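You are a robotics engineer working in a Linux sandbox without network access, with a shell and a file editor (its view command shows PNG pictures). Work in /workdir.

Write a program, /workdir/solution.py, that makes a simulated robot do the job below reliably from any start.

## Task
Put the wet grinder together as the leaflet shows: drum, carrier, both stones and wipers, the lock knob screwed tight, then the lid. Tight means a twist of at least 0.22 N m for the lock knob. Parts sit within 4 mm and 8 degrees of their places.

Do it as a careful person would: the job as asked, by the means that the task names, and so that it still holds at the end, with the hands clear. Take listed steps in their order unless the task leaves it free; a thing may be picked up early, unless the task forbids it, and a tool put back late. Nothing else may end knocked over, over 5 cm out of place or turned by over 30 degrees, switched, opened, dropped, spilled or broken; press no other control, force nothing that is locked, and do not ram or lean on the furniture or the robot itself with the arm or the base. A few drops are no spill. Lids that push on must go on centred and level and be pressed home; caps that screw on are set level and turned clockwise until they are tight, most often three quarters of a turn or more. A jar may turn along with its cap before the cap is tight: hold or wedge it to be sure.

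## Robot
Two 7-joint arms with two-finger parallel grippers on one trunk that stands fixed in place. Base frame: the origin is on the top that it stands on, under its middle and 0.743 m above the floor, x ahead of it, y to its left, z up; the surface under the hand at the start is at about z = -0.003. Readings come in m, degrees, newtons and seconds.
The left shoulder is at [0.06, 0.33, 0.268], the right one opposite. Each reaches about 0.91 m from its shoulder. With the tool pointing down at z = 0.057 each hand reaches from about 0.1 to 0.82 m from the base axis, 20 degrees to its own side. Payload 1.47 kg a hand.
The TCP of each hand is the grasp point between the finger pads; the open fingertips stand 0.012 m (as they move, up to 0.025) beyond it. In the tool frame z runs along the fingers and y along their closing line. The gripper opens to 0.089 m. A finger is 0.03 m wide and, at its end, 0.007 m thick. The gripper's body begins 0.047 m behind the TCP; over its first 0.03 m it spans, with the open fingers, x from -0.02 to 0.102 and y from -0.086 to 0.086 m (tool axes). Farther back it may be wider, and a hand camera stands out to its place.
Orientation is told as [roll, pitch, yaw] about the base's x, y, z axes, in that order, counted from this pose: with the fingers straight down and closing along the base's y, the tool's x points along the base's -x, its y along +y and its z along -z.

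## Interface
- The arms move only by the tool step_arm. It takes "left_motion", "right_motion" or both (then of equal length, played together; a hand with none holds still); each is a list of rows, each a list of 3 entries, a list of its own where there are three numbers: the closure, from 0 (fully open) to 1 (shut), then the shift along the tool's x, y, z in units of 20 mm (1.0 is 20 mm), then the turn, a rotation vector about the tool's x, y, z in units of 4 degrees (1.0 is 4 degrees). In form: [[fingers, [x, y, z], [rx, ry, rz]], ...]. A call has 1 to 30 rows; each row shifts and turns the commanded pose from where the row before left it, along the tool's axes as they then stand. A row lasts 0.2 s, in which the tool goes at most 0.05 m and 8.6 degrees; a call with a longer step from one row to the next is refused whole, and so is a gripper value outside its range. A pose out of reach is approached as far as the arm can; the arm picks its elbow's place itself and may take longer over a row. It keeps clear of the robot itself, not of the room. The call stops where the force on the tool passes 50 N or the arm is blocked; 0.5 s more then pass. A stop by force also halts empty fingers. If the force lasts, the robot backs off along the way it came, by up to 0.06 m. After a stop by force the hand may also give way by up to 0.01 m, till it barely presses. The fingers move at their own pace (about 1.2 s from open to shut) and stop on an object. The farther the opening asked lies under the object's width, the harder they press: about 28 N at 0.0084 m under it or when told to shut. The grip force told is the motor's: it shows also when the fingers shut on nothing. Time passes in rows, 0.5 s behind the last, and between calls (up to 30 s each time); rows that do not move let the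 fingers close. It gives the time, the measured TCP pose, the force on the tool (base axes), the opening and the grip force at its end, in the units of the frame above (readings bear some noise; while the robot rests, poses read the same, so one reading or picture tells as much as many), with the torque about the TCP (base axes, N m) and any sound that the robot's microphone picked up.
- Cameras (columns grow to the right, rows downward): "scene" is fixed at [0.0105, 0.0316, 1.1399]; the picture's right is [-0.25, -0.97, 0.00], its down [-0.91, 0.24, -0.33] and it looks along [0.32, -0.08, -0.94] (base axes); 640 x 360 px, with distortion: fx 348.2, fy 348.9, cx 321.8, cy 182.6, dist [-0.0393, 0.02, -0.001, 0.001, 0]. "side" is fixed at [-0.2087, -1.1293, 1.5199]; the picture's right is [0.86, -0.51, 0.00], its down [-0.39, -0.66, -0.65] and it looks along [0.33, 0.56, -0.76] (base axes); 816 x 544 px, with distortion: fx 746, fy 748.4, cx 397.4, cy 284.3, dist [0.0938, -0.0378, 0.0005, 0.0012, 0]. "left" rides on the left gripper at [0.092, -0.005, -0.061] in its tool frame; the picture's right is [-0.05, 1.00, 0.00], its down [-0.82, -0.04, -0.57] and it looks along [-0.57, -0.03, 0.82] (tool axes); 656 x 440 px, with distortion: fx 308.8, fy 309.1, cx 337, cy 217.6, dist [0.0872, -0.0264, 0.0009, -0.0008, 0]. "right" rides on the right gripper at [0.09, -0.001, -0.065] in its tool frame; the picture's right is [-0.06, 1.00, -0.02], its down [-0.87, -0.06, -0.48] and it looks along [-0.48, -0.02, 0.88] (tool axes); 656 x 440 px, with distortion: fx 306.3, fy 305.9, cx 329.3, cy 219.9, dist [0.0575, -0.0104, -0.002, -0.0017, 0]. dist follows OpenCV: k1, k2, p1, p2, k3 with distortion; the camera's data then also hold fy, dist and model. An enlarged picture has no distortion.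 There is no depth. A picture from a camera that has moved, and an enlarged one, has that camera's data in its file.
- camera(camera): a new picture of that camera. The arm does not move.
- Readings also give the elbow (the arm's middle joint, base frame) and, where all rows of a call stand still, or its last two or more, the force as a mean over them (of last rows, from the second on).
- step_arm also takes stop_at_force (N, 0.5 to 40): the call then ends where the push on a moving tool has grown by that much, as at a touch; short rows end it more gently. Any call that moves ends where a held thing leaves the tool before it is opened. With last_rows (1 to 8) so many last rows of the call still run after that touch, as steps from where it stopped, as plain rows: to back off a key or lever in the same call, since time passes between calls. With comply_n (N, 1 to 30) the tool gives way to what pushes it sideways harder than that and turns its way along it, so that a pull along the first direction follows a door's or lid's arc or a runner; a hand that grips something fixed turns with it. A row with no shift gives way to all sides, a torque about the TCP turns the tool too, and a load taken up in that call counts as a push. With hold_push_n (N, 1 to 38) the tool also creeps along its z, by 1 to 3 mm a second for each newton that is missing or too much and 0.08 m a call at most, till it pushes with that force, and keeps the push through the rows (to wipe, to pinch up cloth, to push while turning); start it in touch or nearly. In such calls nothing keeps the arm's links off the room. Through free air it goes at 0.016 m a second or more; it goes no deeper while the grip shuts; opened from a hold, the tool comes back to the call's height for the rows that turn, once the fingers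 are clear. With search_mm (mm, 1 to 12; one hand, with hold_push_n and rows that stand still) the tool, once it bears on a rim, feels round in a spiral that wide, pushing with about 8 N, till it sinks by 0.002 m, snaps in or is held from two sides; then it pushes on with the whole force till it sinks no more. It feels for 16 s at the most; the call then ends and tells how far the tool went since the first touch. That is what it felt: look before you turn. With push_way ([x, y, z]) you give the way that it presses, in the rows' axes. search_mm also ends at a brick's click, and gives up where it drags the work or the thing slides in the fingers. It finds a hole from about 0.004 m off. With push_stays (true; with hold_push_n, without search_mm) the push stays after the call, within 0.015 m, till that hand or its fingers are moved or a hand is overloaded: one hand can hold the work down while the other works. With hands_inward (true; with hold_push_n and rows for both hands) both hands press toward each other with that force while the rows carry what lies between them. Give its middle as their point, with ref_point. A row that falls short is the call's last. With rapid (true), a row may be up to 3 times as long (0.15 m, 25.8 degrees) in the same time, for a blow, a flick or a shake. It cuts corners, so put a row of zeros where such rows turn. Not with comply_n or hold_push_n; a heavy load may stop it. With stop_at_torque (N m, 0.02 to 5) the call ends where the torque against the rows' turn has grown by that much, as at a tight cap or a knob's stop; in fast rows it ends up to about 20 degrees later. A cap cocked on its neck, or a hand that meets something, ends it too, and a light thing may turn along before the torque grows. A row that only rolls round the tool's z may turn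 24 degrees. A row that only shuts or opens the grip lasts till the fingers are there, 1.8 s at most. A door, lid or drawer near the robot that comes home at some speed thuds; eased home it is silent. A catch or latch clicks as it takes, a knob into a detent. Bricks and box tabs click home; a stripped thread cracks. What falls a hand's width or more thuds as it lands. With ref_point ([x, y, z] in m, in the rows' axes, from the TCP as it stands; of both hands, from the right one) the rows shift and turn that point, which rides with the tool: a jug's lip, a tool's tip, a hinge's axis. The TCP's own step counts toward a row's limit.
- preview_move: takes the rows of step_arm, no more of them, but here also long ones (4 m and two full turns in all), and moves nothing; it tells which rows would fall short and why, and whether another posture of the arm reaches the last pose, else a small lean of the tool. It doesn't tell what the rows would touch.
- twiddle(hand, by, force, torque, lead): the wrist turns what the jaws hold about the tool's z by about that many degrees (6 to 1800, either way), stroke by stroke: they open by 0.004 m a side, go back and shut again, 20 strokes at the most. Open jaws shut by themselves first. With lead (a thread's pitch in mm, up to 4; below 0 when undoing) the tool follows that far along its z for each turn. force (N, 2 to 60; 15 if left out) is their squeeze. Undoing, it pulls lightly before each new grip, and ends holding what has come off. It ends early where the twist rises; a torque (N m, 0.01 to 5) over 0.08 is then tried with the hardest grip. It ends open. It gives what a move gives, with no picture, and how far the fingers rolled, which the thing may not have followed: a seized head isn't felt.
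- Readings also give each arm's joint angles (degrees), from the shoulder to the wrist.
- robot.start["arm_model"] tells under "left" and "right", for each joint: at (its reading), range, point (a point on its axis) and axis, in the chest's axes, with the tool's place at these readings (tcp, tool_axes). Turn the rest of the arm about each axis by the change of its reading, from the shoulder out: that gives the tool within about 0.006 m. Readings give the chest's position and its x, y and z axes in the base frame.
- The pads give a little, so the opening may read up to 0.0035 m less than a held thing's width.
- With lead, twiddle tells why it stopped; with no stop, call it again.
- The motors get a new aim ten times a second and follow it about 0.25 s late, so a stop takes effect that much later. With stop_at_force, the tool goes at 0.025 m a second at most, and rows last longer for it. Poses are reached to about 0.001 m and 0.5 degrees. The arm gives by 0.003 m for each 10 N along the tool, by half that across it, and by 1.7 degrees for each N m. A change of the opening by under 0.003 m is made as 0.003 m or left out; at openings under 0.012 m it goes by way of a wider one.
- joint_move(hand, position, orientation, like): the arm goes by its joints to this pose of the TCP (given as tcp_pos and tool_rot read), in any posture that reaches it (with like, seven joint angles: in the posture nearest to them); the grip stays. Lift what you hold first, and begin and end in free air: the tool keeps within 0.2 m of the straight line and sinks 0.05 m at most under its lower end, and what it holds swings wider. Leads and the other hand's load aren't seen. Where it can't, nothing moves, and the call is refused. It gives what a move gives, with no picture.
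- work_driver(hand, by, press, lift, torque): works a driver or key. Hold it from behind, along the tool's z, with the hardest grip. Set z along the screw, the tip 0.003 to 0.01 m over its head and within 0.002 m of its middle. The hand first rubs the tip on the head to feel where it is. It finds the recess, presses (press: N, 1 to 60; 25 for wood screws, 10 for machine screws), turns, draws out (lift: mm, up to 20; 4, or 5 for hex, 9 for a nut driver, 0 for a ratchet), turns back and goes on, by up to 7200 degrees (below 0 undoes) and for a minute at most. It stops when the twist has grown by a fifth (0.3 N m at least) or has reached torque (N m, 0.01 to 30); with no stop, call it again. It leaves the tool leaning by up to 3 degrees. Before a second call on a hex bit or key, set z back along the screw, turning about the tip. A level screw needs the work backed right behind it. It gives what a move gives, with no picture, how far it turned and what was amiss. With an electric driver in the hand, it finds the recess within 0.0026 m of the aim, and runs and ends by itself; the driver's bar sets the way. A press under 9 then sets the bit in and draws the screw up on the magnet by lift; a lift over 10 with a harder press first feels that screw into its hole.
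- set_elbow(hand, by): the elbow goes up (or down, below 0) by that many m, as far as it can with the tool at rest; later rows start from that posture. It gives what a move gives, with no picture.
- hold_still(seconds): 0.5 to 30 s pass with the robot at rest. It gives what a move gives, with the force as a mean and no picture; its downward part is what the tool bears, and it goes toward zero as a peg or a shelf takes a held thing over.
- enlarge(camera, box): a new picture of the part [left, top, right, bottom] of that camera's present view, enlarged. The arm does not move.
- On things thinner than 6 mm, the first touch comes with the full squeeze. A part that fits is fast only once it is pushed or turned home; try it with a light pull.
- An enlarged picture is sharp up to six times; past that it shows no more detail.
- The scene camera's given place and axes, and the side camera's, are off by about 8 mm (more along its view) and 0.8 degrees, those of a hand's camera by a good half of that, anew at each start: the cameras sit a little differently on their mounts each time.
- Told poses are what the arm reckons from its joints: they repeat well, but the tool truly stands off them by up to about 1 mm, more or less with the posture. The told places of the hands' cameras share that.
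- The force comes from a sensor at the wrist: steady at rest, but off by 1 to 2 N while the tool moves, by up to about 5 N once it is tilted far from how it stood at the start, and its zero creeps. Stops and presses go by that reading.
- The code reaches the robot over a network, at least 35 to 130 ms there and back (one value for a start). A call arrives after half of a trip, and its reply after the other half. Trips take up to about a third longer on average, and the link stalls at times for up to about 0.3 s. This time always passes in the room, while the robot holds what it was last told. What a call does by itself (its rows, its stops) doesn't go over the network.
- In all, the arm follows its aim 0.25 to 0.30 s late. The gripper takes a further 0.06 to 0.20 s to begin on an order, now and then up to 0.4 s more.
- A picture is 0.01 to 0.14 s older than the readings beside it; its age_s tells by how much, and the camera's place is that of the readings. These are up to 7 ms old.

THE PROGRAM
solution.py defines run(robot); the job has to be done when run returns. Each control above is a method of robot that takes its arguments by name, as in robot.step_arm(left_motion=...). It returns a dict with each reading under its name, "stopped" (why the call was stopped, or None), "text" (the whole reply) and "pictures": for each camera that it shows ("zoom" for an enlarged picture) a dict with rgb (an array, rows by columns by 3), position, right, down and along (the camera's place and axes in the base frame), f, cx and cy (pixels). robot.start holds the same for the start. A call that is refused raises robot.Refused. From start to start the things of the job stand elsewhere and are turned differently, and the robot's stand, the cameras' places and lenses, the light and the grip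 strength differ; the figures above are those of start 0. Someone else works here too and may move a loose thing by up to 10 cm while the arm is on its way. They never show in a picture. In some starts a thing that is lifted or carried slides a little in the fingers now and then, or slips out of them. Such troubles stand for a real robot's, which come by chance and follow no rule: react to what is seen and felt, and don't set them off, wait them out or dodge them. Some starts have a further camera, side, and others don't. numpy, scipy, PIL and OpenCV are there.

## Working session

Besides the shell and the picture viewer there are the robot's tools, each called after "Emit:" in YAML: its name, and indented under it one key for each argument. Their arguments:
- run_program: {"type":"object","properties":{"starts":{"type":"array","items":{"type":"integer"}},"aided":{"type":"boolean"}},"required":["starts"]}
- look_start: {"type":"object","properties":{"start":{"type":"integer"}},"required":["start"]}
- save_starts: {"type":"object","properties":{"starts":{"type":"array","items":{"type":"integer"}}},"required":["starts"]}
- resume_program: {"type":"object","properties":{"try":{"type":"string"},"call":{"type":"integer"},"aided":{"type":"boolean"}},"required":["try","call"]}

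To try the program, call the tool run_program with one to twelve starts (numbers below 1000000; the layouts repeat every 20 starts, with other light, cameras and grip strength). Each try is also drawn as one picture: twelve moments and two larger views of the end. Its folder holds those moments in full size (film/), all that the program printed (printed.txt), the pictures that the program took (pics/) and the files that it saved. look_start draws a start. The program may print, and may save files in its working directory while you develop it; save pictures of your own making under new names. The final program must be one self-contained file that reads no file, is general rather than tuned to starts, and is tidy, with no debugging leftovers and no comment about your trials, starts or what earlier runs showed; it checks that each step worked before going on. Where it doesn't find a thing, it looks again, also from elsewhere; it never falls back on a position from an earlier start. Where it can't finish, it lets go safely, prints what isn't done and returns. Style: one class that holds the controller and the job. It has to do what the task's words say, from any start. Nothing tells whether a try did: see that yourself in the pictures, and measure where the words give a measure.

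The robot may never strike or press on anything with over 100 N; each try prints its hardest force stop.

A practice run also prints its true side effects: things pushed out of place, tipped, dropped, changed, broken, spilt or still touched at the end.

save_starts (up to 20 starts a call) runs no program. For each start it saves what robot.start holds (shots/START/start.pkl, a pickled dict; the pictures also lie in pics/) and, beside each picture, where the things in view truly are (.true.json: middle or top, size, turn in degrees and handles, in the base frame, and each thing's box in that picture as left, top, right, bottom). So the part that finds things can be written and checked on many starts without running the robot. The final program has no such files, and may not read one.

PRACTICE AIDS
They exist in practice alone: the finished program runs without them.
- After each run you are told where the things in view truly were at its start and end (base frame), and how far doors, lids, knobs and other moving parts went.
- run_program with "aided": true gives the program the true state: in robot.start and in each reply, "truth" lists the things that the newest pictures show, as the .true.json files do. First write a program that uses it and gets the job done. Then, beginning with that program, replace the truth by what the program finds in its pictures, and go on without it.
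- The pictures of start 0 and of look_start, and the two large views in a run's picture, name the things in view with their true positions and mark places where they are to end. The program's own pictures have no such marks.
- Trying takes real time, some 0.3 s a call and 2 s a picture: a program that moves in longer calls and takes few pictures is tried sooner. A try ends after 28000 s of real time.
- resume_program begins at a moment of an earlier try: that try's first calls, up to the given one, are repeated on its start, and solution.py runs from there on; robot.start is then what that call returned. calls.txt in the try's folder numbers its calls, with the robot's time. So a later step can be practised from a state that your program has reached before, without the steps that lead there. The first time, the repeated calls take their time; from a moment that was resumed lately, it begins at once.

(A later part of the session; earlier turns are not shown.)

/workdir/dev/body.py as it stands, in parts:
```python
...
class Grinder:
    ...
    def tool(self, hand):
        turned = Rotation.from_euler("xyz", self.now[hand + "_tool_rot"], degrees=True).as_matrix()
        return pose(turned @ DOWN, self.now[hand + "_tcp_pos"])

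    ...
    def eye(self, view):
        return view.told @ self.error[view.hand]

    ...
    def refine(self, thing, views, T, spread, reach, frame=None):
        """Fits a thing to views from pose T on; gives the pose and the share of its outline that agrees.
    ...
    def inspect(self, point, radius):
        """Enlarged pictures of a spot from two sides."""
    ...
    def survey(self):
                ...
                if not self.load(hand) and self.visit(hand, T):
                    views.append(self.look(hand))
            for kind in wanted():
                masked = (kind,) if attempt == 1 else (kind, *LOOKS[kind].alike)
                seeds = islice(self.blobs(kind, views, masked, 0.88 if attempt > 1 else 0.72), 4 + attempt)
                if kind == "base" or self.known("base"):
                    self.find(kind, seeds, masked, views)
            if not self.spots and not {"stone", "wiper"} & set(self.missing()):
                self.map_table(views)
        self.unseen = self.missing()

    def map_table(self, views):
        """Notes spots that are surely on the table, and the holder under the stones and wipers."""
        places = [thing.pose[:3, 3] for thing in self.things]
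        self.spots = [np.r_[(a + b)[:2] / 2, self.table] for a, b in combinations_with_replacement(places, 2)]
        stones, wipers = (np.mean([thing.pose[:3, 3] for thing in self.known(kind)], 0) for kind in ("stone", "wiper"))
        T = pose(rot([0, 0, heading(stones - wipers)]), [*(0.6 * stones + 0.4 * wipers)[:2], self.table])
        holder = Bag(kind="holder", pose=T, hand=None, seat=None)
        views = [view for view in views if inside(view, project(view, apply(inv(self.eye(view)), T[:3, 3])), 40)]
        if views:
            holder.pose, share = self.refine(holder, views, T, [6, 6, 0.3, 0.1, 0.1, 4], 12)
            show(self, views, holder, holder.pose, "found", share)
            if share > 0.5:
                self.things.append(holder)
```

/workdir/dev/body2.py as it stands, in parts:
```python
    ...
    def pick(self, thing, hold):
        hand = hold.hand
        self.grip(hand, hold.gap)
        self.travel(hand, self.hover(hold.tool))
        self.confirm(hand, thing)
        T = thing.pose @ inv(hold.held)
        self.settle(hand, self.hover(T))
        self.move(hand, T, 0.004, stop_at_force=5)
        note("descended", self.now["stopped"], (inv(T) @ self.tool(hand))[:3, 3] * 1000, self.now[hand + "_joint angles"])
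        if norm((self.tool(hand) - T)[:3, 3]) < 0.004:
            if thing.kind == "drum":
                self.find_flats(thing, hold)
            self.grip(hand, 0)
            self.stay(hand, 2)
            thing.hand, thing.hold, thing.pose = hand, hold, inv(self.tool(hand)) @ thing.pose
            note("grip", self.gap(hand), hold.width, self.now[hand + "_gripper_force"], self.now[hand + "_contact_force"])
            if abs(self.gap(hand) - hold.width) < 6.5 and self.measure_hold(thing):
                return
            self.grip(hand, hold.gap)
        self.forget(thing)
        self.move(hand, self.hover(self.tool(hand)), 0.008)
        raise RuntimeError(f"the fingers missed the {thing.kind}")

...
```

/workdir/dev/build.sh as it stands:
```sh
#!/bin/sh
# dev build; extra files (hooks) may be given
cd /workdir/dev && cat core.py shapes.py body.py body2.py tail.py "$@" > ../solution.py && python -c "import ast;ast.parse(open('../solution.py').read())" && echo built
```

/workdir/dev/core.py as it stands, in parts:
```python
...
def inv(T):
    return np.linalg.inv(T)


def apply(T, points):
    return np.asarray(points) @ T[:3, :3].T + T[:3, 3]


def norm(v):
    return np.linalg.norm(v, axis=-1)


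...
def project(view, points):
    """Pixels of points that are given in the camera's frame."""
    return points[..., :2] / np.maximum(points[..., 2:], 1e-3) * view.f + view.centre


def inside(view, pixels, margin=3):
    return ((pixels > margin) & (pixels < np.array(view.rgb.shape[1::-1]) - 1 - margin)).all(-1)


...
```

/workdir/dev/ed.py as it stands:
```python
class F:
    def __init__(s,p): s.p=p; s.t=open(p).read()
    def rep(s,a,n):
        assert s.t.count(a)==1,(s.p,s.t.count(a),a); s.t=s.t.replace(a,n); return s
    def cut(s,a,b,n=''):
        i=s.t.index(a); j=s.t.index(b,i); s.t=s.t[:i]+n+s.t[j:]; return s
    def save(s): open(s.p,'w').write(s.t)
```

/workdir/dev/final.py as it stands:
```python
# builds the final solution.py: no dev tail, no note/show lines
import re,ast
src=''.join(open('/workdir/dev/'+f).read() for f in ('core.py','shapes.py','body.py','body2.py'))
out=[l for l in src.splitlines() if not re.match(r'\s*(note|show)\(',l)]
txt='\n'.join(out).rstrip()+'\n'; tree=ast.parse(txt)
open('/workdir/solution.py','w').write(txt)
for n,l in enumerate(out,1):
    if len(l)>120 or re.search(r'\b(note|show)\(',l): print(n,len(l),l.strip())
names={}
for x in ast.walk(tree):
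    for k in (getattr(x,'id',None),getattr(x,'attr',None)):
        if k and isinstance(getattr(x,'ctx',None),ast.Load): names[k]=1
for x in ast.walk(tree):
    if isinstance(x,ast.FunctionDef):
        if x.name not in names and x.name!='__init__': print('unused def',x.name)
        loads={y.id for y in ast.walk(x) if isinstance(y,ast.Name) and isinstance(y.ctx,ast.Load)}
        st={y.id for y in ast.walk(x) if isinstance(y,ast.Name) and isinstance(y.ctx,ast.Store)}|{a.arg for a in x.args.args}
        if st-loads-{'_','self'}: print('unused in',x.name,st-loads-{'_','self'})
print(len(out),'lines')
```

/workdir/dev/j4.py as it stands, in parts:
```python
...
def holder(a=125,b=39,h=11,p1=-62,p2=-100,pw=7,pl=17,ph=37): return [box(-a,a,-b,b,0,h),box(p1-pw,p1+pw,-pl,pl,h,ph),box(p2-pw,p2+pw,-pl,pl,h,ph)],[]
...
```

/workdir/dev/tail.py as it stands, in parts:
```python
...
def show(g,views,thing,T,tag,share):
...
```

View /workdir/dev/m.png

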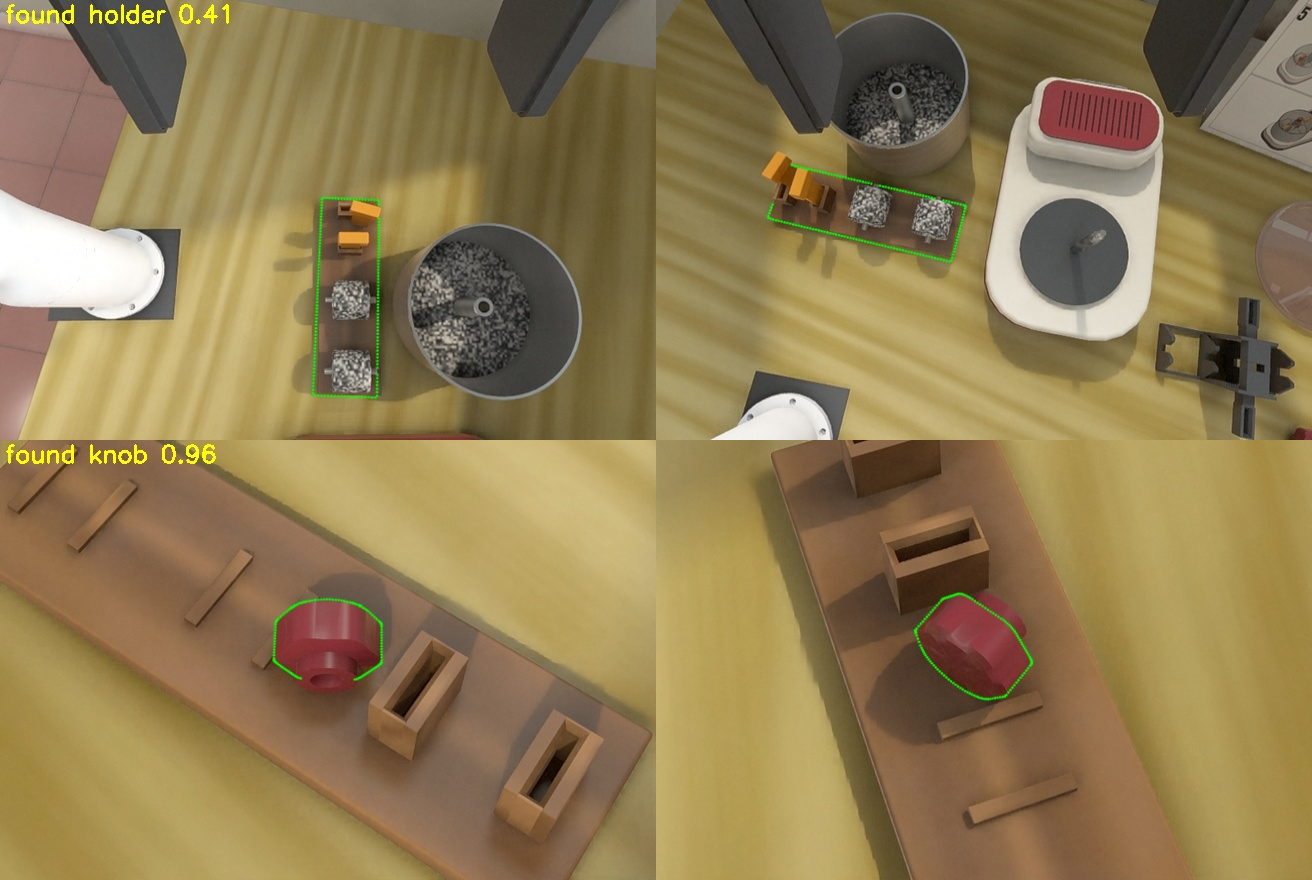

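```bash
cd /workdir/dev; cat > e1.py <<'EOF'
from ed import F
F('body.py').rep('''        holder = Bag(kind="holder", pose=T, hand=None, seat=None)
        views = [view for view in views if inside(view, project(view, apply(inv(self.eye(view)), T[:3, 3])), 40)]
        if views:
            holder.pose, share = self.refine(holder, views, T, [6, 6, 0.3, 0.1, 0.1, 4], 12)
            show(self, views, holder, holder.pose, "found", share)
            if share > 0.5:
                self.things.append(holder)
''','''        holder, views = Bag(kind="holder", pose=T, hand=None, seat=None), self.inspect(T[:3, 3], 0.14)
        if views:
            seen, share = self.refine(holder, views, T, [6, 6, 0.3, 0.1, 0.1, 4], 20)
            show(self, views, holder, seen, "found", share)
            holder.pose = seen if share > 0.3 else T
        self.things.append(holder)
''').rep('self.map_table(views)','self.map_table()').rep('def map_table(self, views):','def map_table(self):').save()
F('body2.py').rep('''        if norm((self.tool(hand) - T)[:3, 3]) < 0.004:
''','''        if norm((self.tool(hand) - T)[:3, 3]) < (0.004 if self.tries < 4 else 0.007):
''').save()
EOF
python e1.py; grep -n "def inside" -A3 core.py; grep -n "inside(" body.py body2.py core.py | cut -c1-170; ./build.sh
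```

```text
207:def inside(view, pixels, margin=3):
208-    return ((pixels > margin) & (pixels < np.array(view.rgb.shape[1::-1]) - 1 - margin)).all(-1)
209-
210-
body.py:500:        shown = inside(view, pixels)
body.py:539:            if inside(view, project(view, centre)):
core.py:207:def inside(view, pixels, margin=3):
core.py:248:    k = k[inside(view, project(view, apply(M, model.points[k])))]
built
```

Emit:
run_program:
  starts: [411,319,212,703,704,707,708,709]
  aided: true

```text
start 411: the program ran to its end; ended at 912 s after 365 calls; force stops 0; side effects: none; picture: runs/071_start411/film.png
truly, at the start (base frame, m): wet grinder base middle [0.43, 0.012, 0.095], turned -90.0 degrees; grinder drum middle [0.539, 0.278, 0.056], turned -90.0 degrees; roller carrier middle [0.269, -0.214, 0.042], turned -91.0 degrees; roller stone middle [0.383, 0.288, 0.036], turned 179.0 degrees; roller stone middle [0.382, 0.2, 0.036], turned 179.0 degrees; batter wiper middle [0.4, 0.396, 0.056], turned 73.0 degrees; batter wiper middle [0.385, 0.36, 0.056], turned 89.0 degrees; grinder lid middle [0.425, -0.357, 0.024], turned -93.0 degrees; lock knob middle [0.186, -0.332, 0.011], turned -89.0 degrees; roller holder middle [0.384, 0.3, 0.019], turned -91.0 degrees
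truly, at the end (base frame, m): wet grinder base middle [0.43, 0.012, 0.095], turned -90.0 degrees; grinder drum middle [0.369, 0.013, 0.134], turned -120.0 degrees; roller carrier middle [0.369, 0.012, 0.135], turned -90.0 degrees; roller stone middle [0.367, -0.035, 0.114], turned 90.0 degrees; roller stone middle [0.368, 0.058, 0.114], turned 90.0 degrees; batter wiper middle [0.432, 0.012, 0.138], turned 90.0 degrees; batter wiper middle [0.306, 0.013, 0.138], turned 90.0 degrees; grinder lid middle [0.369, 0.012, 0.21], turned -65.0 degrees; lock knob middle [0.368, 0.012, 0.191], turned 54.0 degrees
The grinder is assembled.

start 319: the program ran to its end; ended at 920 s after 365 calls; force stops 0; side effects: none; picture: runs/071_start319/film.png
truly, at the start (base frame, m): wet grinder base middle [0.417, -0.237, 0.088], turned -88.0 degrees; grinder drum middle [0.445, -0.013, 0.052], turned -83.0 degrees; roller carrier middle [0.182, -0.492, 0.039], turned -117.0 degrees; roller stone middle [0.141, -0.081, 0.033], turned -21.0 degrees; roller stone middle [0.11, -0.157, 0.033], turned 158.0 degrees; batter wiper middle [0.184, 0.026, 0.052], turned 68.0 degrees; batter wiper middle [0.166, -0.019, 0.052], turned -114.0 degrees; grinder lid middle [0.401, -0.609, 0.022], turned -125.0 degrees; lock knob middle [0.217, -0.597, 0.01], turned -116.0 degrees; roller holder middle [0.145, -0.071, 0.017], turned -112.0 degrees
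truly, at the end (base frame, m): wet grinder base middle [0.417, -0.237, 0.088], turned -88.0 degrees; grinder drum middle [0.361, -0.239, 0.125], turned -77.0 degrees; roller carrier middle [0.361, -0.239, 0.125], turned -88.0 degrees; roller stone middle [0.363, -0.285, 0.106], turned 92.0 degrees; roller stone middle [0.36, -0.196, 0.105], turned 92.0 degrees; batter wiper middle [0.419, -0.238, 0.128], turned -88.0 degrees; batter wiper middle [0.303, -0.24, 0.128], turned 91.0 degrees; grinder lid middle [0.36, -0.239, 0.195], turned 177.0 degrees; lock knob middle [0.36, -0.239, 0.177], turned 76.0 degrees
Trying again: the fingers missed the lid
The grinder is assembled.

start 212: the program ran to its end; ended at 1127 s after 454 calls; force stops 0; side effects: none; picture: runs/071_start212/film.png
truly, at the start (base frame, m): wet grinder base middle [0.364, -0.136, 0.094], turned -80.0 degrees; grinder drum middle [0.391, 0.154, 0.052], turned -93.0 degrees; roller carrier middle [0.252, -0.433, 0.037], turned -84.0 degrees; roller stone middle [0.097, 0.085, 0.031], turned -179.0 degrees; roller stone middle [0.112, -0.008, 0.031], turned 6.0 degrees; batter wiper middle [0.099, 0.232, 0.052], turned 100.0 degrees; batter wiper middle [0.099, 0.162, 0.052], turned 94.0 degrees; grinder lid middle [0.464, -0.475, 0.017], turned -76.0 degrees; lock knob middle [0.326, -0.574, 0.003], turned -85.0 degrees; wet grinder leaflet middle [0.704, -0.435, 0.124], turned -83.0 degrees
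truly, at the end (base frame, m): wet grinder base middle [0.364, -0.136, 0.094], turned -80.0 degrees; grinder drum middle [0.3, -0.147, 0.136], turned -86.0 degrees; roller carrier middle [0.3, -0.147, 0.137], turned -80.0 degrees; roller stone middle [0.309, -0.198, 0.114], turned -80.0 degrees; roller stone middle [0.292, -0.096, 0.114], turned 100.0 degrees; batter wiper middle [0.366, -0.135, 0.14], turned -80.0 degrees; batter wiper middle [0.234, -0.159, 0.14], turned 100.0 degrees; grinder lid middle [0.3, -0.146, 0.217], turned -66.0 degrees; lock knob middle [0.299, -0.147, 0.196], turned -171.0 degrees
Trying again: the fingers missed the carrier
The grinder is assembled.

start 703: the program ran to its end; ended at 1148 s after 440 calls; force stops 0; side effects: none; picture: runs/071_start703/film.png
truly, at the start (base frame, m): wet grinder base middle [0.42, 0.089, 0.091], turned -98.0 degrees; grinder drum middle [0.532, 0.357, 0.052], turned -111.0 degrees; roller carrier middle [0.204, -0.152, 0.038], turned -84.0 degrees; roller stone middle [0.341, 0.409, 0.032], turned 169.0 degrees; roller stone middle [0.324, 0.323, 0.032], turned 169.0 degrees; batter wiper middle [0.349, 0.514, 0.052], turned 88.0 degrees; batter wiper middle [0.355, 0.479, 0.052], turned 79.0 degrees; grinder lid middle [0.444, -0.285, 0.02], turned -103.0 degrees; lock knob middle [0.219, -0.295, 0.007], turned -102.0 degrees; roller holder middle [0.343, 0.421, 0.015], turned -101.0 degrees; wet grinder leaflet middle [0.668, -0.283, 0.132], turned -99.0 degrees
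truly, at the end (base frame, m): wet grinder base middle [0.42, 0.089, 0.091], turned -98.0 degrees; grinder drum middle [0.359, 0.099, 0.13], turned -121.0 degrees; roller carrier middle [0.359, 0.099, 0.131], turned 82.0 degrees; roller stone middle [0.365, 0.146, 0.11], turned 82.0 degrees; roller stone middle [0.352, 0.051, 0.11], turned 82.0 degrees; batter wiper middle [0.421, 0.09, 0.134], turned 82.0 degrees; batter wiper middle [0.297, 0.107, 0.134], turned 82.0 degrees; grinder lid middle [0.359, 0.098, 0.205], turned -50.0 degrees; lock knob middle [0.359, 0.098, 0.186], turned 119.0 degrees; roller holder middle [0.343, 0.421, 0.015], turned -101.0 degrees
Trying again: stopped in row 10 (left hand): the held thing left the tool; the commanded pose is now the measured one
The grinder is assembled.

start 704: the program ran to its end; ended at 873 s after 341 calls; force stops 0; side effects: none; picture: runs/071_start704/film.png
truly, at the start (base frame, m): wet grinder base middle [0.394, 0.071, 0.09], turned -113.0 degrees; grinder drum middle [0.549, 0.268, 0.05], turned -81.0 degrees; roller carrier middle [0.198, -0.15, 0.035], turned -86.0 degrees; roller stone middle [0.379, 0.358, 0.028], turned 145.0 degrees; roller stone middle [0.327, 0.284, 0.028], turned 145.0 degrees; batter wiper middle [0.453, 0.463, 0.049], turned 55.0 degrees; batter wiper middle [0.419, 0.438, 0.049], turned 58.0 degrees; grinder lid middle [0.403, -0.244, 0.016], turned -101.0 degrees; lock knob middle [0.218, -0.292, 0.003], turned -112.0 degrees; roller holder middle [0.386, 0.369, 0.011], turned -125.0 degrees; wet grinder leaflet middle [0.648, -0.344, 0.115], turned -102.0 degrees
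truly, at the end (base frame, m): wet grinder base middle [0.394, 0.071, 0.09], turned -113.0 degrees; grinder drum middle [0.335, 0.095, 0.13], turned -71.0 degrees; roller carrier middle [0.334, 0.095, 0.131], turned 67.0 degrees; roller stone middle [0.354, 0.141, 0.109], turned 67.0 degrees; roller stone middle [0.316, 0.05, 0.109], turned 67.0 degrees; batter wiper middle [0.394, 0.071, 0.134], turned 67.0 degrees; batter wiper middle [0.275, 0.121, 0.134], turned 67.0 degrees; grinder lid middle [0.336, 0.095, 0.208], turned -67.0 degrees; lock knob middle [0.335, 0.096, 0.188], turned -24.0 degrees
The grinder is assembled.

start 707: the program ran to its end; ended at 1592 s after 599 calls; force stops 0; side effects: none; picture: runs/071_start707/film.png
truly, at the start (base frame, m): wet grinder base middle [0.424, -0.251, 0.093], turned -92.0 degrees; grinder drum middle [0.425, 0.011, 0.052], turned -101.0 degrees; roller carrier middle [0.39, -0.489, 0.038], turned -61.0 degrees; roller stone middle [0.178, 0.037, 0.031], turned -169.0 degrees; roller stone middle [0.195, -0.053, 0.032], turned -172.0 degrees; batter wiper middle [0.141, 0.14, 0.052], turned 103.0 degrees; batter wiper middle [0.164, 0.11, 0.052], turned -82.0 degrees; grinder lid middle [0.582, -0.545, 0.019], turned -82.0 degrees; lock knob middle [0.386, -0.665, 0.005], turned -73.0 degrees; roller holder middle [0.176, 0.049, 0.013], turned -79.0 degrees
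truly, at the end (base frame, m): wet grinder base middle [0.422, -0.251, 0.093], turned -91.0 degrees; grinder drum middle [0.359, -0.25, 0.133], turned -26.0 degrees; roller carrier middle [0.359, -0.25, 0.134], turned -91.0 degrees; roller stone middle [0.359, -0.299, 0.112], turned -91.0 degrees; roller stone middle [0.36, -0.199, 0.112], turned -91.0 degrees; batter wiper middle [0.425, -0.25, 0.137], turned -92.0 degrees; batter wiper middle [0.293, -0.248, 0.137], turned -91.0 degrees; grinder lid middle [0.359, -0.249, 0.212], turned 40.0 degrees; lock knob middle [0.359, -0.25, 0.192], turned -10.0 degrees
Trying again: stopped in row 5 (right hand): the held thing left the tool; the commanded pose is now the measured one
Trying again: the lid slipped out of the fingers
The grinder is assembled.

start 708: the program ran to its end; ended at 1168 s after 481 calls; force stops 0; side effects: none; picture: runs/071_start708/film.png
truly, at the start (base frame, m): wet grinder base middle [0.497, -0.218, 0.088], turned -72.0 degrees; grinder drum middle [0.492, 0.061, 0.049], turned -74.0 degrees; roller carrier middle [0.374, -0.542, 0.035], turned -74.0 degrees; roller stone middle [0.21, 0.031, 0.028], turned -166.0 degrees; roller stone middle [0.231, -0.055, 0.028], turned -166.0 degrees; batter wiper middle [0.161, 0.162, 0.048], turned 100.0 degrees; batter wiper middle [0.167, 0.112, 0.048], turned 120.0 degrees; grinder lid middle [0.588, -0.538, 0.016], turned -66.0 degrees; lock knob middle [0.461, -0.655, 0.003], turned -55.0 degrees; roller holder middle [0.207, 0.043, 0.011], turned -76.0 degrees
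truly, at the end (base frame, m): wet grinder base middle [0.497, -0.218, 0.088], turned -72.0 degrees; grinder drum middle [0.439, -0.238, 0.128], turned -53.0 degrees; roller carrier middle [0.438, -0.238, 0.129], turned -72.0 degrees; roller stone middle [0.422, -0.191, 0.107], turned -72.0 degrees; roller stone middle [0.451, -0.282, 0.107], turned 108.0 degrees; batter wiper middle [0.498, -0.219, 0.132], turned -71.0 degrees; batter wiper middle [0.377, -0.257, 0.132], turned 109.0 degrees; grinder lid middle [0.438, -0.237, 0.205], turned 100.0 degrees; lock knob middle [0.438, -0.237, 0.185], turned 161.0 degrees
Trying again: stopped in row 8 (right hand): the held thing left the tool; the commanded pose is now the measured one
Trying again: the lid slipped out of the fingers
Trying again: stopped in row 9 (right hand): the held thing left the tool; the commanded pose is now the measured one
The grinder is assembled.

start 709: the program ran to its end; ended at 966 s after 350 calls; force stops 0; side effects: none; picture: runs/071_start709/film.png
truly, at the start (base frame, m): wet grinder base middle [0.363, 0.052, 0.092], turned -115.0 degrees; grinder drum middle [0.55, 0.273, 0.051], turned -93.0 degrees; roller carrier middle [0.223, -0.172, 0.037], turned -104.0 degrees; roller stone middle [0.317, 0.364, 0.03], turned -174.0 degrees; roller stone middle [0.327, 0.273, 0.03], turned -174.0 degrees; batter wiper middle [0.289, 0.507, 0.051], turned 99.0 degrees; batter wiper middle [0.289, 0.459, 0.051], turned 94.0 degrees; grinder lid middle [0.402, -0.285, 0.017], turned -105.0 degrees; lock knob middle [0.207, -0.327, 0.004], turned -73.0 degrees; roller holder middle [0.315, 0.377, 0.012], turned -84.0 degrees
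truly, at the end (base frame, m): wet grinder base middle [0.364, 0.054, 0.092], turned -116.0 degrees; grinder drum middle [0.306, 0.081, 0.133], turned -92.0 degrees; roller carrier middle [0.306, 0.082, 0.134], turned 65.0 degrees; roller stone middle [0.285, 0.037, 0.111], turned 65.0 degrees; roller stone middle [0.327, 0.127, 0.111], turned 65.0 degrees; batter wiper middle [0.247, 0.11, 0.136], turned 65.0 degrees; batter wiper middle [0.365, 0.054, 0.136], turned 65.0 degrees; grinder lid middle [0.306, 0.083, 0.211], turned -42.0 degrees; lock knob middle [0.306, 0.082, 0.192], turned -73.0 degrees; roller holder middle [0.315, 0.377, 0.012], turned -84.0 degrees
The grinder is assembled.
```

```bash
cd /workdir/runs; grep -E "found holder|searched|pulled|followed|STOP " 071_*/log.txt | sed 's/stopped in row [0-9]* ([a-z]* hand): the force on the tool changed by as much as [a-z ]*/STOP /; s/stopped in row [0-9]* ([a-z]* hand)://; s/071_start//; s/.log.txt//' | cut -c1-150; echo; grep -E "lowered (drum|carrier)|threaded" 071_start{707,709}/log.txt | sed 's/stopped in row [0-9]* ([a-z]* hand): the force on the tool changed by as much as [a-z ]*/STOP /; s/071_start//; s/.log.txt//' | cut -c1-130; python -c "
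import cv2,numpy as np,glob
L=[cv2.resize(cv2.imread(f)[:,:656],(328,220)) for f in sorted(glob.glob('071_*/*found_holder.jpg'))]; print(len(L))
L+=[L[0]*0]*(8-len(L))
cv2.imwrite('/workdir/dev/m.png',np.vstack([np.hstack(L[:4]),np.hstack(L[4:])]))"
```

```text
212:[133] v008 found holder share 0.45 [ 0.09 -4.02 -0.08 -0.01 -0.01  1.46]
212:[422] pulled [ 299.2 -147.   223.4] [ 299.2 -147.   223.4] STOP [-3.0, -2.6, 2.4]
319:[110] v008 found holder share 0.76 [-0.39 -0.6   0.02 -0.03  0.   -0.01]
319:[291] pulled [ 360.6 -238.6  205.5] [ 360.5 -238.6  205.5] STOP [0.4, -0.7, 0.1]
411:[122] v008 found holder share 0.62 [-3.17  2.59 -0.17  0.01 -0.    3.07]
411:[333] pulled [368.7  12.4 218.8] [368.7  12.4 218.8] STOP [0.1, -0.3, -0.8]
703:[129] v009 found holder share 0.71 [ 2.74  2.47 -0.14  0.    0.   -2.62]
703:[177] STOP in row 10 (left hand): the held thing left the tool; the commanded pose is now the measured one
703:[378] STOP in row 2 (left hand): it sank and bears again, or is held from two sides; the commanded pose is now the measured one
703:[378] searched  it sank and bears again, or is held from two  h: [-0.0014, 0.0003, -0.0597]
703:[404] pulled [359.4  97.8 217. ] [359.4  97.8 216.9] STOP [1.0, -0.2, 0.2]
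704:[128] v008 found holder share 0.88 [-0.27 -4.72 -0.23  0.03 -0.01 -2.54]
704:[306] pulled [334.7  95.5 228.1] [334.7  95.6 228.1] STOP [-0.6, -0.2, -0.6]
707:[135] v011 found holder share 0.57 [ 4.29  3.85  0.19  0.05  0.01 -2.84]
707:[334] STOP in row 2 (right hand): it sank and bears again, or is held from two sides; the commanded pose is now the measured one
707:[334] searched  it sank and bears again, or is held from two 0007, -0.0029]
707:[334] followed [-2.13 -0.24  0.  ]
707:[496] pulled [ 358.5 -249.7  225.2] [ 358.5 -249.8  225.2] STOP [0.0, 0.8, 0.4]
707:[542] STOP in row 5 (right hand): the held thing left the tool; the commanded pose is now the measured one
708:[125] v009 found holder share 0.93 [ 9.36 -4.43 -0.14 -0.03  0.01 -7.34]
708:[151] STOP in row 8 (right hand): the held thing left the tool; the commanded pose is now the measured one
708:[401] pulled [ 437.5 -237.2  213.5] [ 437.5 -237.2  213.5] STOP [-4.6, -4.2, -0.6]
708:[446] STOP in row 9 (right hand): the held thing left the tool; the commanded pose is now the measured one
709:[120] v008 found holder share 0.77 [ 6.87 -7.6  -0.22  0.05  0.03 -4.89]
709:[180] STOP in row 2 (left hand): it sank and bears again, or is held from two sides; the commanded pose is now the measured one
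709:[180] searched  it sank and bears again, or is held from two  uch: [-0.0013, 0.0007, 0.0001]
709:[187] STOP in row 2 (left hand): it sank and bears again, or is held from two sides; the commanded pose is now the measured one
709:[187] searched  it sank and bears again, or is held from two  uch: [0.0005, 0.0022, -0.0268]
709:[187] followed [1.25 3.11 0.  ]
709:[268] STOP in row 2 (left hand): it sank and bears again, or is held from two sides; the commanded pose is now the measured one
709:[268] searched  it sank and bears again, or is held from two  uch: [-0.0029, 0.0014, -0.055]
709:[315] pulled [306.5  82.5 225.7] [306.4  82.5 225.7] STOP [-0.1, -1.9, 0.1]

707:[328] lowered drum 0.0 STOP [ 0.15 -0.77 39.33] [0.3, -0.5, -11.7] [0.0, 0.02, -0.03]
707:[333] lowered drum 0.0 STOP [-0.04 -0.27 58.73] [0.5, -0.7, -11.6] [0.02, 0.04, -0.03]
707:[334] lowered drum [-0.   -0.    0.03] [3.8, 1.4, -10.0]
707:[356] lowered carrier 0.0 STOP [-0.83 -0.22 -0.12] [0.1, -0.5, 0.7] [0.01, 0.02, -0.02]
709:[151] lowered drum 0.0 STOP [ 0.07 -0.63  0.16] [-0.1, 0.8, -12.1] [0.09, -0.04, 0.01]
709:[174] lowered carrier 0.0 STOP [-0.43 -0.4  14.29] [-0.3, -0.8, -1.4] [0.12, -0.05, 0.01]
709:[179] lowered carrier 0.0 STOP [-0.03  0.69 28.09] [0.0, -0.9, -1.3] [0.12, 0.0, 0.0]
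709:[181] lowered carrier [-1.01  1.19 14.4 ] [-0.1, -0.8, -0.9]
709:[186] lowered carrier 0.0 STOP [-0.67 -0.29 27.23] [-0.4, -0.9, -1.2] [0.13, -0.06, 0.0]
709:[187] lowered carrier [0.   0.   0.13] [-0.2, -0.6, -1.3]
8
```

View /workdir/dev/m.png

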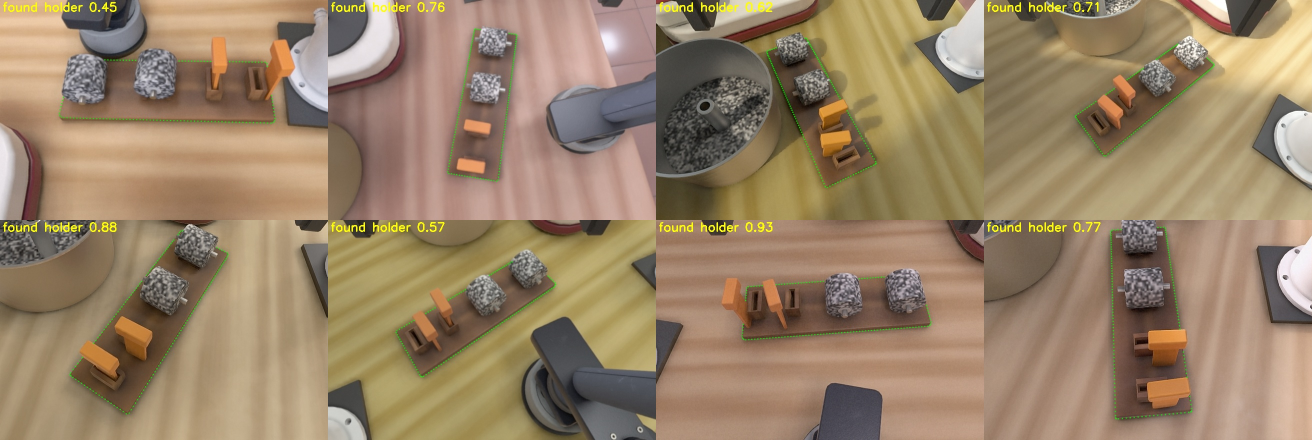

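```bash
cd /workdir/dev; python final.py; cp ../solution.py final_v5.py; wc -l ../solution.py; grep -n -E "note\(|show\(|pickle|truth|open\(" ../solution.py; awk 'length>120' ../solution.py | wc -l; python -m pyflakes ../solution.py 2>&1 | head; diff final_v4.py final_v5.py
```

```text
1703 lines
1703 ../solution.py
0
python3.13: No module named pyflakes
459c459
<     "wiper": Bag(host="carrier", seats=[(0, 58.3, 84.3), (0, -58.3, 84.3)], entry=90, aims=(0, 42), taken=60, play=7),
---
>     "wiper": Bag(host="carrier", seats=[(0, 58.3, 84.3), (0, -58.3, 84.3)], entry=90, aims=(0, 42), taken=46, play=7),
1076c1076
<                 self.map_table(views)
---
>                 self.map_table()
1079c1079
<     def map_table(self, views):
---
>     def map_table(self):
1085,1086c1085
<         holder = Bag(kind="holder", pose=T, hand=None, seat=None)
<         views = [view for view in views if inside(view, project(view, apply(inv(self.eye(view)), T[:3, 3])), 40)]
---
>         holder, views = Bag(kind="holder", pose=T, hand=None, seat=None), self.inspect(T[:3, 3], 0.14)
1088,1090c1087,1089
<             holder.pose, share = self.refine(holder, views, T, [6, 6, 0.3, 0.1, 0.1, 4], 12)
<             if share > 0.5:
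<                 self.things.append(holder)
---
>             seen, share = self.refine(holder, views, T, [6, 6, 0.3, 0.1, 0.1, 4], 20)
>             holder.pose = seen if share > 0.3 else T
>         self.things.append(holder)
1367c1366
<         if norm((self.tool(hand) - T)[:3, 3]) < 0.004:
---
>         if norm((self.tool(hand) - T)[:3, 3]) < (0.004 if self.tries < 4 else 0.007):
1548c1547
<         if done():
---
>         if done() and (kind != "knob" or not self.holding(thing) or self.catches(hand)):
1552a1552,1558
>     def catches(self, hand):
>         """Turns the knob under a light push without letting go; tells whether the thread then holds it in a pull."""
>         self.move(hand, self.tool(hand) @ turn(z=120), hold_push_n=5)
>         pushed = self.tool(hand)
>         self.move(hand, shift(z=0.008) @ pushed, 0.001, stop_at_force=7)
>         return self.tool(hand)[2, 3] < pushed[2, 3] + 0.003
> 
1562c1568
<         """Starts the knob on its thread, takes it at the full depth again and turns till it takes the full twist."""
---
>         """Gives the knob a turn, takes it at the full depth again and turns on till it takes the full twist."""
1633c1639
<             goal = self.lower(thing, put, attempt > 0 and thing.kind != "stone")
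---
>             goal = self.lower(thing, put, thing.kind == "wiper" or (attempt > 0 and thing.kind != "stone"))
```

Emit:
run_program:
  starts: [710,711,712,713,714,715,716,717,718,719]

```text
start 710: the program ran to its end; ended at 899 s after 341 calls; force stops 0; side effects: none; picture: runs/072_start710/film.png
truly, at the start (base frame, m): wet grinder base middle [0.396, -0.164, 0.088], turned -114.0 degrees; grinder drum middle [0.469, 0.164, 0.052], turned -133.0 degrees; roller carrier middle [0.282, -0.417, 0.038], turned -85.0 degrees; roller stone middle [0.172, 0.147, 0.032], turned 172.0 degrees; roller stone middle [0.16, 0.065, 0.032], turned 172.0 degrees; batter wiper middle [0.188, 0.264, 0.051], turned 82.0 degrees; batter wiper middle [0.181, 0.232, 0.051], turned 71.0 degrees; grinder lid middle [0.472, -0.409, 0.021], turned -92.0 degrees; lock knob middle [0.262, -0.584, 0.009], turned -90.0 degrees; wet grinder leaflet middle [0.71, -0.446, 0.132], turned -89.0 degrees
truly, at the end (base frame, m): wet grinder base middle [0.396, -0.164, 0.088], turned -114.0 degrees; grinder drum middle [0.342, -0.142, 0.126], turned -158.0 degrees; roller carrier middle [0.342, -0.141, 0.127], turned -112.0 degrees; roller stone middle [0.324, -0.184, 0.106], turned 68.0 degrees; roller stone middle [0.36, -0.097, 0.106], turned -112.0 degrees; batter wiper middle [0.287, -0.119, 0.129], turned -111.0 degrees; batter wiper middle [0.397, -0.163, 0.129], turned 68.0 degrees; grinder lid middle [0.343, -0.142, 0.197], turned -114.0 degrees; lock knob middle [0.342, -0.141, 0.179], turned 148.0 degrees
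The grinder is assembled.

start 711: the program ran to its end; ended at 909 s after 368 calls; force stops 0; side effects: none; picture: runs/072_start711/film.png
truly, at the start (base frame, m): wet grinder base middle [0.43, 0.012, 0.095], turned -90.0 degrees; grinder drum middle [0.539, 0.278, 0.056], turned -90.0 degrees; roller carrier middle [0.269, -0.214, 0.042], turned -91.0 degrees; roller stone middle [0.383, 0.288, 0.036], turned 179.0 degrees; roller stone middle [0.382, 0.2, 0.036], turned 179.0 degrees; batter wiper middle [0.4, 0.396, 0.056], turned 73.0 degrees; batter wiper middle [0.385, 0.36, 0.056], turned 89.0 degrees; grinder lid middle [0.425, -0.357, 0.024], turned -93.0 degrees; lock knob middle [0.186, -0.332, 0.011], turned -89.0 degrees; roller holder middle [0.384, 0.3, 0.019], turned -91.0 degrees; wet grinder leaflet middle [0.655, -0.402, 0.135], turned -103.0 degrees
truly, at the end (base frame, m): wet grinder base middle [0.43, 0.012, 0.095], turned -90.0 degrees; grinder drum middle [0.369, 0.012, 0.134], turned -120.0 degrees; roller carrier middle [0.369, 0.012, 0.135], turned -89.0 degrees; roller stone middle [0.368, -0.036, 0.114], turned 91.0 degrees; roller stone middle [0.367, 0.057, 0.114], turned 91.0 degrees; batter wiper middle [0.431, 0.012, 0.138], turned 91.0 degrees; batter wiper middle [0.306, 0.011, 0.138], turned 90.0 degrees; grinder lid middle [0.369, 0.012, 0.21], turned -61.0 degrees; lock knob middle [0.368, 0.012, 0.191], turned 86.0 degrees
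The grinder is assembled.

start 712: the program ran to its end; ended at 1220 s after 459 calls; force stops 0; side effects: none; picture: runs/072_start712/film.png
truly, at the start (base frame, m): wet grinder base middle [0.364, -0.136, 0.094], turned -80.0 degrees; grinder drum middle [0.391, 0.155, 0.052], turned -93.0 degrees; roller carrier middle [0.252, -0.433, 0.037], turned -84.0 degrees; roller stone middle [0.097, 0.085, 0.031], turned -179.0 degrees; roller stone middle [0.112, -0.008, 0.031], turned 6.0 degrees; batter wiper middle [0.099, 0.232, 0.052], turned 100.0 degrees; batter wiper middle [0.099, 0.163, 0.052], turned 94.0 degrees; grinder lid middle [0.464, -0.475, 0.017], turned -76.0 degrees; lock knob middle [0.326, -0.574, 0.003], turned -85.0 degrees; roller holder middle [0.104, 0.098, 0.012], turned -86.0 degrees
truly, at the end (base frame, m): wet grinder base middle [0.364, -0.135, 0.094], turned -81.0 degrees; grinder drum middle [0.298, -0.146, 0.136], turned -86.0 degrees; roller carrier middle [0.299, -0.146, 0.137], turned -81.0 degrees; roller stone middle [0.306, -0.196, 0.114], turned -81.0 degrees; roller stone middle [0.291, -0.096, 0.114], turned 100.0 degrees; batter wiper middle [0.232, -0.156, 0.14], turned -80.0 degrees; batter wiper middle [0.365, -0.136, 0.14], turned -81.0 degrees; grinder lid middle [0.299, -0.146, 0.217], turned -79.0 degrees; lock knob middle [0.299, -0.146, 0.196], turned -124.0 degrees
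Trying again: the drum slipped out of the fingers
The grinder is assembled.

start 713: the program ran to its end; ended at 1086 s after 392 calls; force stops 0; side effects: none; picture: runs/072_start713/film.png
truly, at the start (base frame, m): wet grinder base middle [0.387, -0.196, 0.089], turned -98.0 degrees; grinder drum middle [0.441, 0.078, 0.049], turned -91.0 degrees; roller carrier middle [0.367, -0.452, 0.035], turned -77.0 degrees; roller stone middle [0.24, 0.075, 0.028], turned -159.0 degrees; roller stone middle [0.261, -0.014, 0.028], turned -159.0 degrees; batter wiper middle [0.179, 0.203, 0.049], turned 110.0 degrees; batter wiper middle [0.203, 0.14, 0.049], turned 111.0 degrees; grinder lid middle [0.554, -0.51, 0.016], turned -91.0 degrees; lock knob middle [0.28, -0.601, 0.003], turned -68.0 degrees; roller holder middle [0.225, 0.082, 0.011], turned -69.0 degrees
truly, at the end (base frame, m): wet grinder base middle [0.387, -0.196, 0.089], turned -98.0 degrees; grinder drum middle [0.325, -0.187, 0.129], turned -98.0 degrees; roller carrier middle [0.325, -0.186, 0.13], turned -98.0 degrees; roller stone middle [0.318, -0.235, 0.109], turned -98.0 degrees; roller stone middle [0.331, -0.137, 0.108], turned -98.0 degrees; batter wiper middle [0.261, -0.177, 0.133], turned -98.0 degrees; batter wiper middle [0.388, -0.195, 0.133], turned -98.0 degrees; grinder lid middle [0.324, -0.186, 0.207], turned -158.0 degrees; lock knob middle [0.324, -0.187, 0.187], turned -68.0 degrees
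The grinder is assembled.

start 714: the program ran to its end; ended at 918 s after 371 calls; force stops 0; side effects: none; picture: runs/072_start714/film.png
truly, at the start (base frame, m): wet grinder base middle [0.394, 0.084, 0.083], turned -79.0 degrees; grinder drum middle [0.475, 0.372, 0.047], turned -103.0 degrees; roller carrier middle [0.269, -0.183, 0.034], turned -76.0 degrees; roller stone middle [0.294, 0.358, 0.028], turned -166.0 degrees; roller stone middle [0.313, 0.279, 0.028], turned -170.0 degrees; batter wiper middle [0.267, 0.47, 0.046], turned 104.0 degrees; batter wiper middle [0.278, 0.423, 0.046], turned 104.0 degrees; grinder lid middle [0.481, -0.183, 0.016], turned -70.0 degrees; lock knob middle [0.418, -0.35, 0.004], turned -94.0 degrees; roller holder middle [0.291, 0.369, 0.012], turned -76.0 degrees; wet grinder leaflet middle [0.732, -0.19, 0.133], turned -80.0 degrees
truly, at the end (base frame, m): wet grinder base middle [0.394, 0.084, 0.083], turned -79.0 degrees; grinder drum middle [0.337, 0.074, 0.119], turned -89.0 degrees; roller carrier middle [0.338, 0.073, 0.12], turned -78.0 degrees; roller stone middle [0.328, 0.116, 0.1], turned 102.0 degrees; roller stone middle [0.345, 0.031, 0.1], turned 102.0 degrees; batter wiper middle [0.281, 0.061, 0.122], turned 102.0 degrees; batter wiper middle [0.395, 0.085, 0.122], turned 101.0 degrees; grinder lid middle [0.338, 0.074, 0.189], turned -88.0 degrees; lock knob middle [0.337, 0.073, 0.172], turned -173.0 degrees; roller holder middle [0.291, 0.369, 0.012], turned -76.0 degrees
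Trying again: the knob slipped out of the fingers
The grinder is assembled.

start 715: the program ran to its end; ended at 1070 s after 424 calls; force stops 0; side effects: none; picture: runs/072_start715/film.png
truly, at the start (base frame, m): wet grinder base middle [0.456, -0.056, 0.082], turned -123.0 degrees; grinder drum middle [0.565, 0.253, 0.045], turned -111.0 degrees; roller carrier middle [0.29, -0.277, 0.032], turned -105.0 degrees; roller stone middle [0.363, 0.273, 0.026], turned 172.0 degrees; roller stone middle [0.367, 0.189, 0.026], turned -180.0 degrees; batter wiper middle [0.363, 0.406, 0.045], turned 104.0 degrees; batter wiper middle [0.357, 0.354, 0.045], turned 95.0 degrees; grinder lid middle [0.46, -0.415, 0.014], turned -92.0 degrees; lock knob middle [0.251, -0.393, 0.002], turned -95.0 degrees; roller holder middle [0.363, 0.285, 0.01], turned -93.0 degrees
truly, at the end (base frame, m): wet grinder base middle [0.456, -0.056, 0.082], turned -123.0 degrees; grinder drum middle [0.407, -0.024, 0.119], turned -86.0 degrees; roller carrier middle [0.408, -0.023, 0.12], turned -124.0 degrees; roller stone middle [0.434, 0.017, 0.1], turned 56.0 degrees; roller stone middle [0.381, -0.061, 0.1], turned 56.0 degrees; batter wiper middle [0.457, -0.057, 0.123], turned 57.0 degrees; batter wiper middle [0.358, 0.01, 0.123], turned 56.0 degrees; grinder lid middle [0.408, -0.024, 0.191], turned -94.0 degrees; lock knob middle [0.407, -0.024, 0.173], turned 103.0 degrees
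Trying again: the knob is no longer where it was
The grinder is assembled.

start 716: the program ran to its end; ended at 911 s after 340 calls; force stops 0; side effects: none; picture: runs/072_start716/film.png
truly, at the start (base frame, m): wet grinder base middle [0.428, 0.042, 0.085], turned -87.0 degrees; grinder drum middle [0.557, 0.284, 0.048], turned -106.0 degrees; roller carrier middle [0.305, -0.201, 0.035], turned -84.0 degrees; roller stone middle [0.262, 0.331, 0.029], turned -162.0 degrees; roller stone middle [0.286, 0.251, 0.029], turned -149.0 degrees; batter wiper middle [0.187, 0.443, 0.048], turned 108.0 degrees; batter wiper middle [0.194, 0.402, 0.048], turned 103.0 degrees; grinder lid middle [0.487, -0.255, 0.017], turned -69.0 degrees; lock knob middle [0.307, -0.354, 0.005], turned -84.0 degrees; roller holder middle [0.245, 0.336, 0.013], turned -64.0 degrees; wet grinder leaflet middle [0.719, -0.195, 0.119], turned -87.0 degrees
truly, at the end (base frame, m): wet grinder base middle [0.428, 0.042, 0.085], turned -87.0 degrees; grinder drum middle [0.369, 0.04, 0.122], turned -104.0 degrees; roller carrier middle [0.37, 0.039, 0.123], turned -89.0 degrees; roller stone middle [0.37, 0.084, 0.103], turned 91.0 degrees; roller stone middle [0.372, -0.009, 0.103], turned 92.0 degrees; batter wiper middle [0.311, 0.037, 0.125], turned 92.0 degrees; batter wiper middle [0.429, 0.04, 0.125], turned 90.0 degrees; grinder lid middle [0.37, 0.04, 0.194], turned 22.0 degrees; lock knob middle [0.37, 0.039, 0.176], turned 165.0 degrees; roller holder middle [0.245, 0.336, 0.013], turned -64.0 degrees
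The grinder is assembled.

start 717: the program ran to its end; ended at 948 s after 366 calls; force stops 0; side effects: none; picture: runs/072_start717/film.png
truly, at the start (base frame, m): wet grinder base middle [0.466, 0.095, 0.092], turned -114.0 degrees; grinder drum middle [0.566, 0.344, 0.052], turned -109.0 degrees; roller carrier middle [0.191, -0.121, 0.038], turned -101.0 degrees; roller stone middle [0.361, 0.431, 0.031], turned 165.0 degrees; roller stone middle [0.338, 0.344, 0.031], turned 165.0 degrees; batter wiper middle [0.394, 0.554, 0.052], turned 75.0 degrees; batter wiper middle [0.385, 0.519, 0.052], turned 69.0 degrees; grinder lid middle [0.419, -0.206, 0.019], turned -108.0 degrees; lock knob middle [0.129, -0.231, 0.006], turned -97.0 degrees; roller holder middle [0.364, 0.443, 0.014], turned -105.0 degrees; wet grinder leaflet middle [0.617, -0.321, 0.123], turned -103.0 degrees
truly, at the end (base frame, m): wet grinder base middle [0.466, 0.095, 0.092], turned -114.0 degrees; grinder drum middle [0.409, 0.12, 0.132], turned -102.0 degrees; roller carrier middle [0.409, 0.121, 0.133], turned 66.0 degrees; roller stone middle [0.429, 0.166, 0.111], turned 66.0 degrees; roller stone middle [0.389, 0.074, 0.111], turned 66.0 degrees; batter wiper middle [0.468, 0.094, 0.136], turned 66.0 degrees; batter wiper middle [0.351, 0.147, 0.136], turned 66.0 degrees; grinder lid middle [0.41, 0.121, 0.21], turned -101.0 degrees; lock knob middle [0.409, 0.121, 0.19], turned 48.0 degrees; roller holder middle [0.364, 0.443, 0.014], turned -105.0 degrees
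The grinder is assembled.

start 718: the program ran to its end; ended at 1293 s after 511 calls; force stops 0; side effects: none; picture: runs/072_start718/film.png
truly, at the start (base frame, m): wet grinder base middle [0.345, 0.106, 0.091], turned -105.0 degrees; grinder drum middle [0.517, 0.29, 0.052], turned -98.0 degrees; roller carrier middle [0.22, -0.13, 0.037], turned -111.0 degrees; roller stone middle [0.299, 0.424, 0.03], turned 172.0 degrees; roller stone middle [0.287, 0.335, 0.031], turned -12.0 degrees; batter wiper middle [0.316, 0.551, 0.051], turned 82.0 degrees; batter wiper middle [0.307, 0.512, 0.051], turned 82.0 degrees; grinder lid middle [0.384, -0.268, 0.018], turned -114.0 degrees; lock knob middle [0.098, -0.209, 0.005], turned -142.0 degrees; roller holder middle [0.301, 0.437, 0.013], turned -98.0 degrees; wet grinder leaflet middle [0.605, -0.296, 0.122], turned -105.0 degrees
truly, at the end (base frame, m): wet grinder base middle [0.345, 0.106, 0.091], turned -105.0 degrees; grinder drum middle [0.284, 0.123, 0.132], turned -113.0 degrees; roller carrier middle [0.284, 0.122, 0.133], turned 75.0 degrees; roller stone middle [0.297, 0.169, 0.111], turned 75.0 degrees; roller stone middle [0.271, 0.071, 0.111], turned -105.0 degrees; batter wiper middle [0.221, 0.139, 0.135], turned 75.0 degrees; batter wiper middle [0.346, 0.106, 0.135], turned 74.0 degrees; grinder lid middle [0.284, 0.122, 0.209], turned -38.0 degrees; lock knob middle [0.284, 0.123, 0.19], turned -113.0 degrees; roller holder middle [0.301, 0.437, 0.013], turned -98.0 degrees
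Trying again: stopped in row 19 (left hand): the held thing left the tool; the commanded pose is now the measured one
Trying again: the wiper did not go home
The grinder is assembled.

start 719: the program ran to its end; ended at 964 s after 369 calls; force stops 0; side effects: none; picture: runs/072_start719/film.png
truly, at the start (base frame, m): wet grinder base middle [0.417, -0.237, 0.088], turned -88.0 degrees; grinder drum middle [0.445, -0.013, 0.052], turned -83.0 degrees; roller carrier middle [0.182, -0.492, 0.039], turned -117.0 degrees; roller stone middle [0.141, -0.081, 0.033], turned -21.0 degrees; roller stone middle [0.11, -0.157, 0.033], turned 158.0 degrees; batter wiper middle [0.184, 0.026, 0.052], turned 68.0 degrees; batter wiper middle [0.166, -0.019, 0.052], turned -114.0 degrees; grinder lid middle [0.401, -0.609, 0.022], turned -125.0 degrees; lock knob middle [0.217, -0.597, 0.01], turned -116.0 degrees; roller holder middle [0.145, -0.071, 0.017], turned -112.0 degrees
truly, at the end (base frame, m): wet grinder base middle [0.417, -0.237, 0.088], turned -88.0 degrees; grinder drum middle [0.362, -0.239, 0.125], turned -82.0 degrees; roller carrier middle [0.361, -0.239, 0.125], turned -87.0 degrees; roller stone middle [0.363, -0.285, 0.105], turned 92.0 degrees; roller stone middle [0.358, -0.196, 0.105], turned 92.0 degrees; batter wiper middle [0.302, -0.241, 0.128], turned -88.0 degrees; batter wiper middle [0.419, -0.236, 0.128], turned 94.0 degrees; grinder lid middle [0.361, -0.238, 0.195], turned -122.0 degrees; lock knob middle [0.36, -0.239, 0.177], turned 75.0 degrees
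Trying again: the knob slipped out of the fingers
The grinder is assembled.
```

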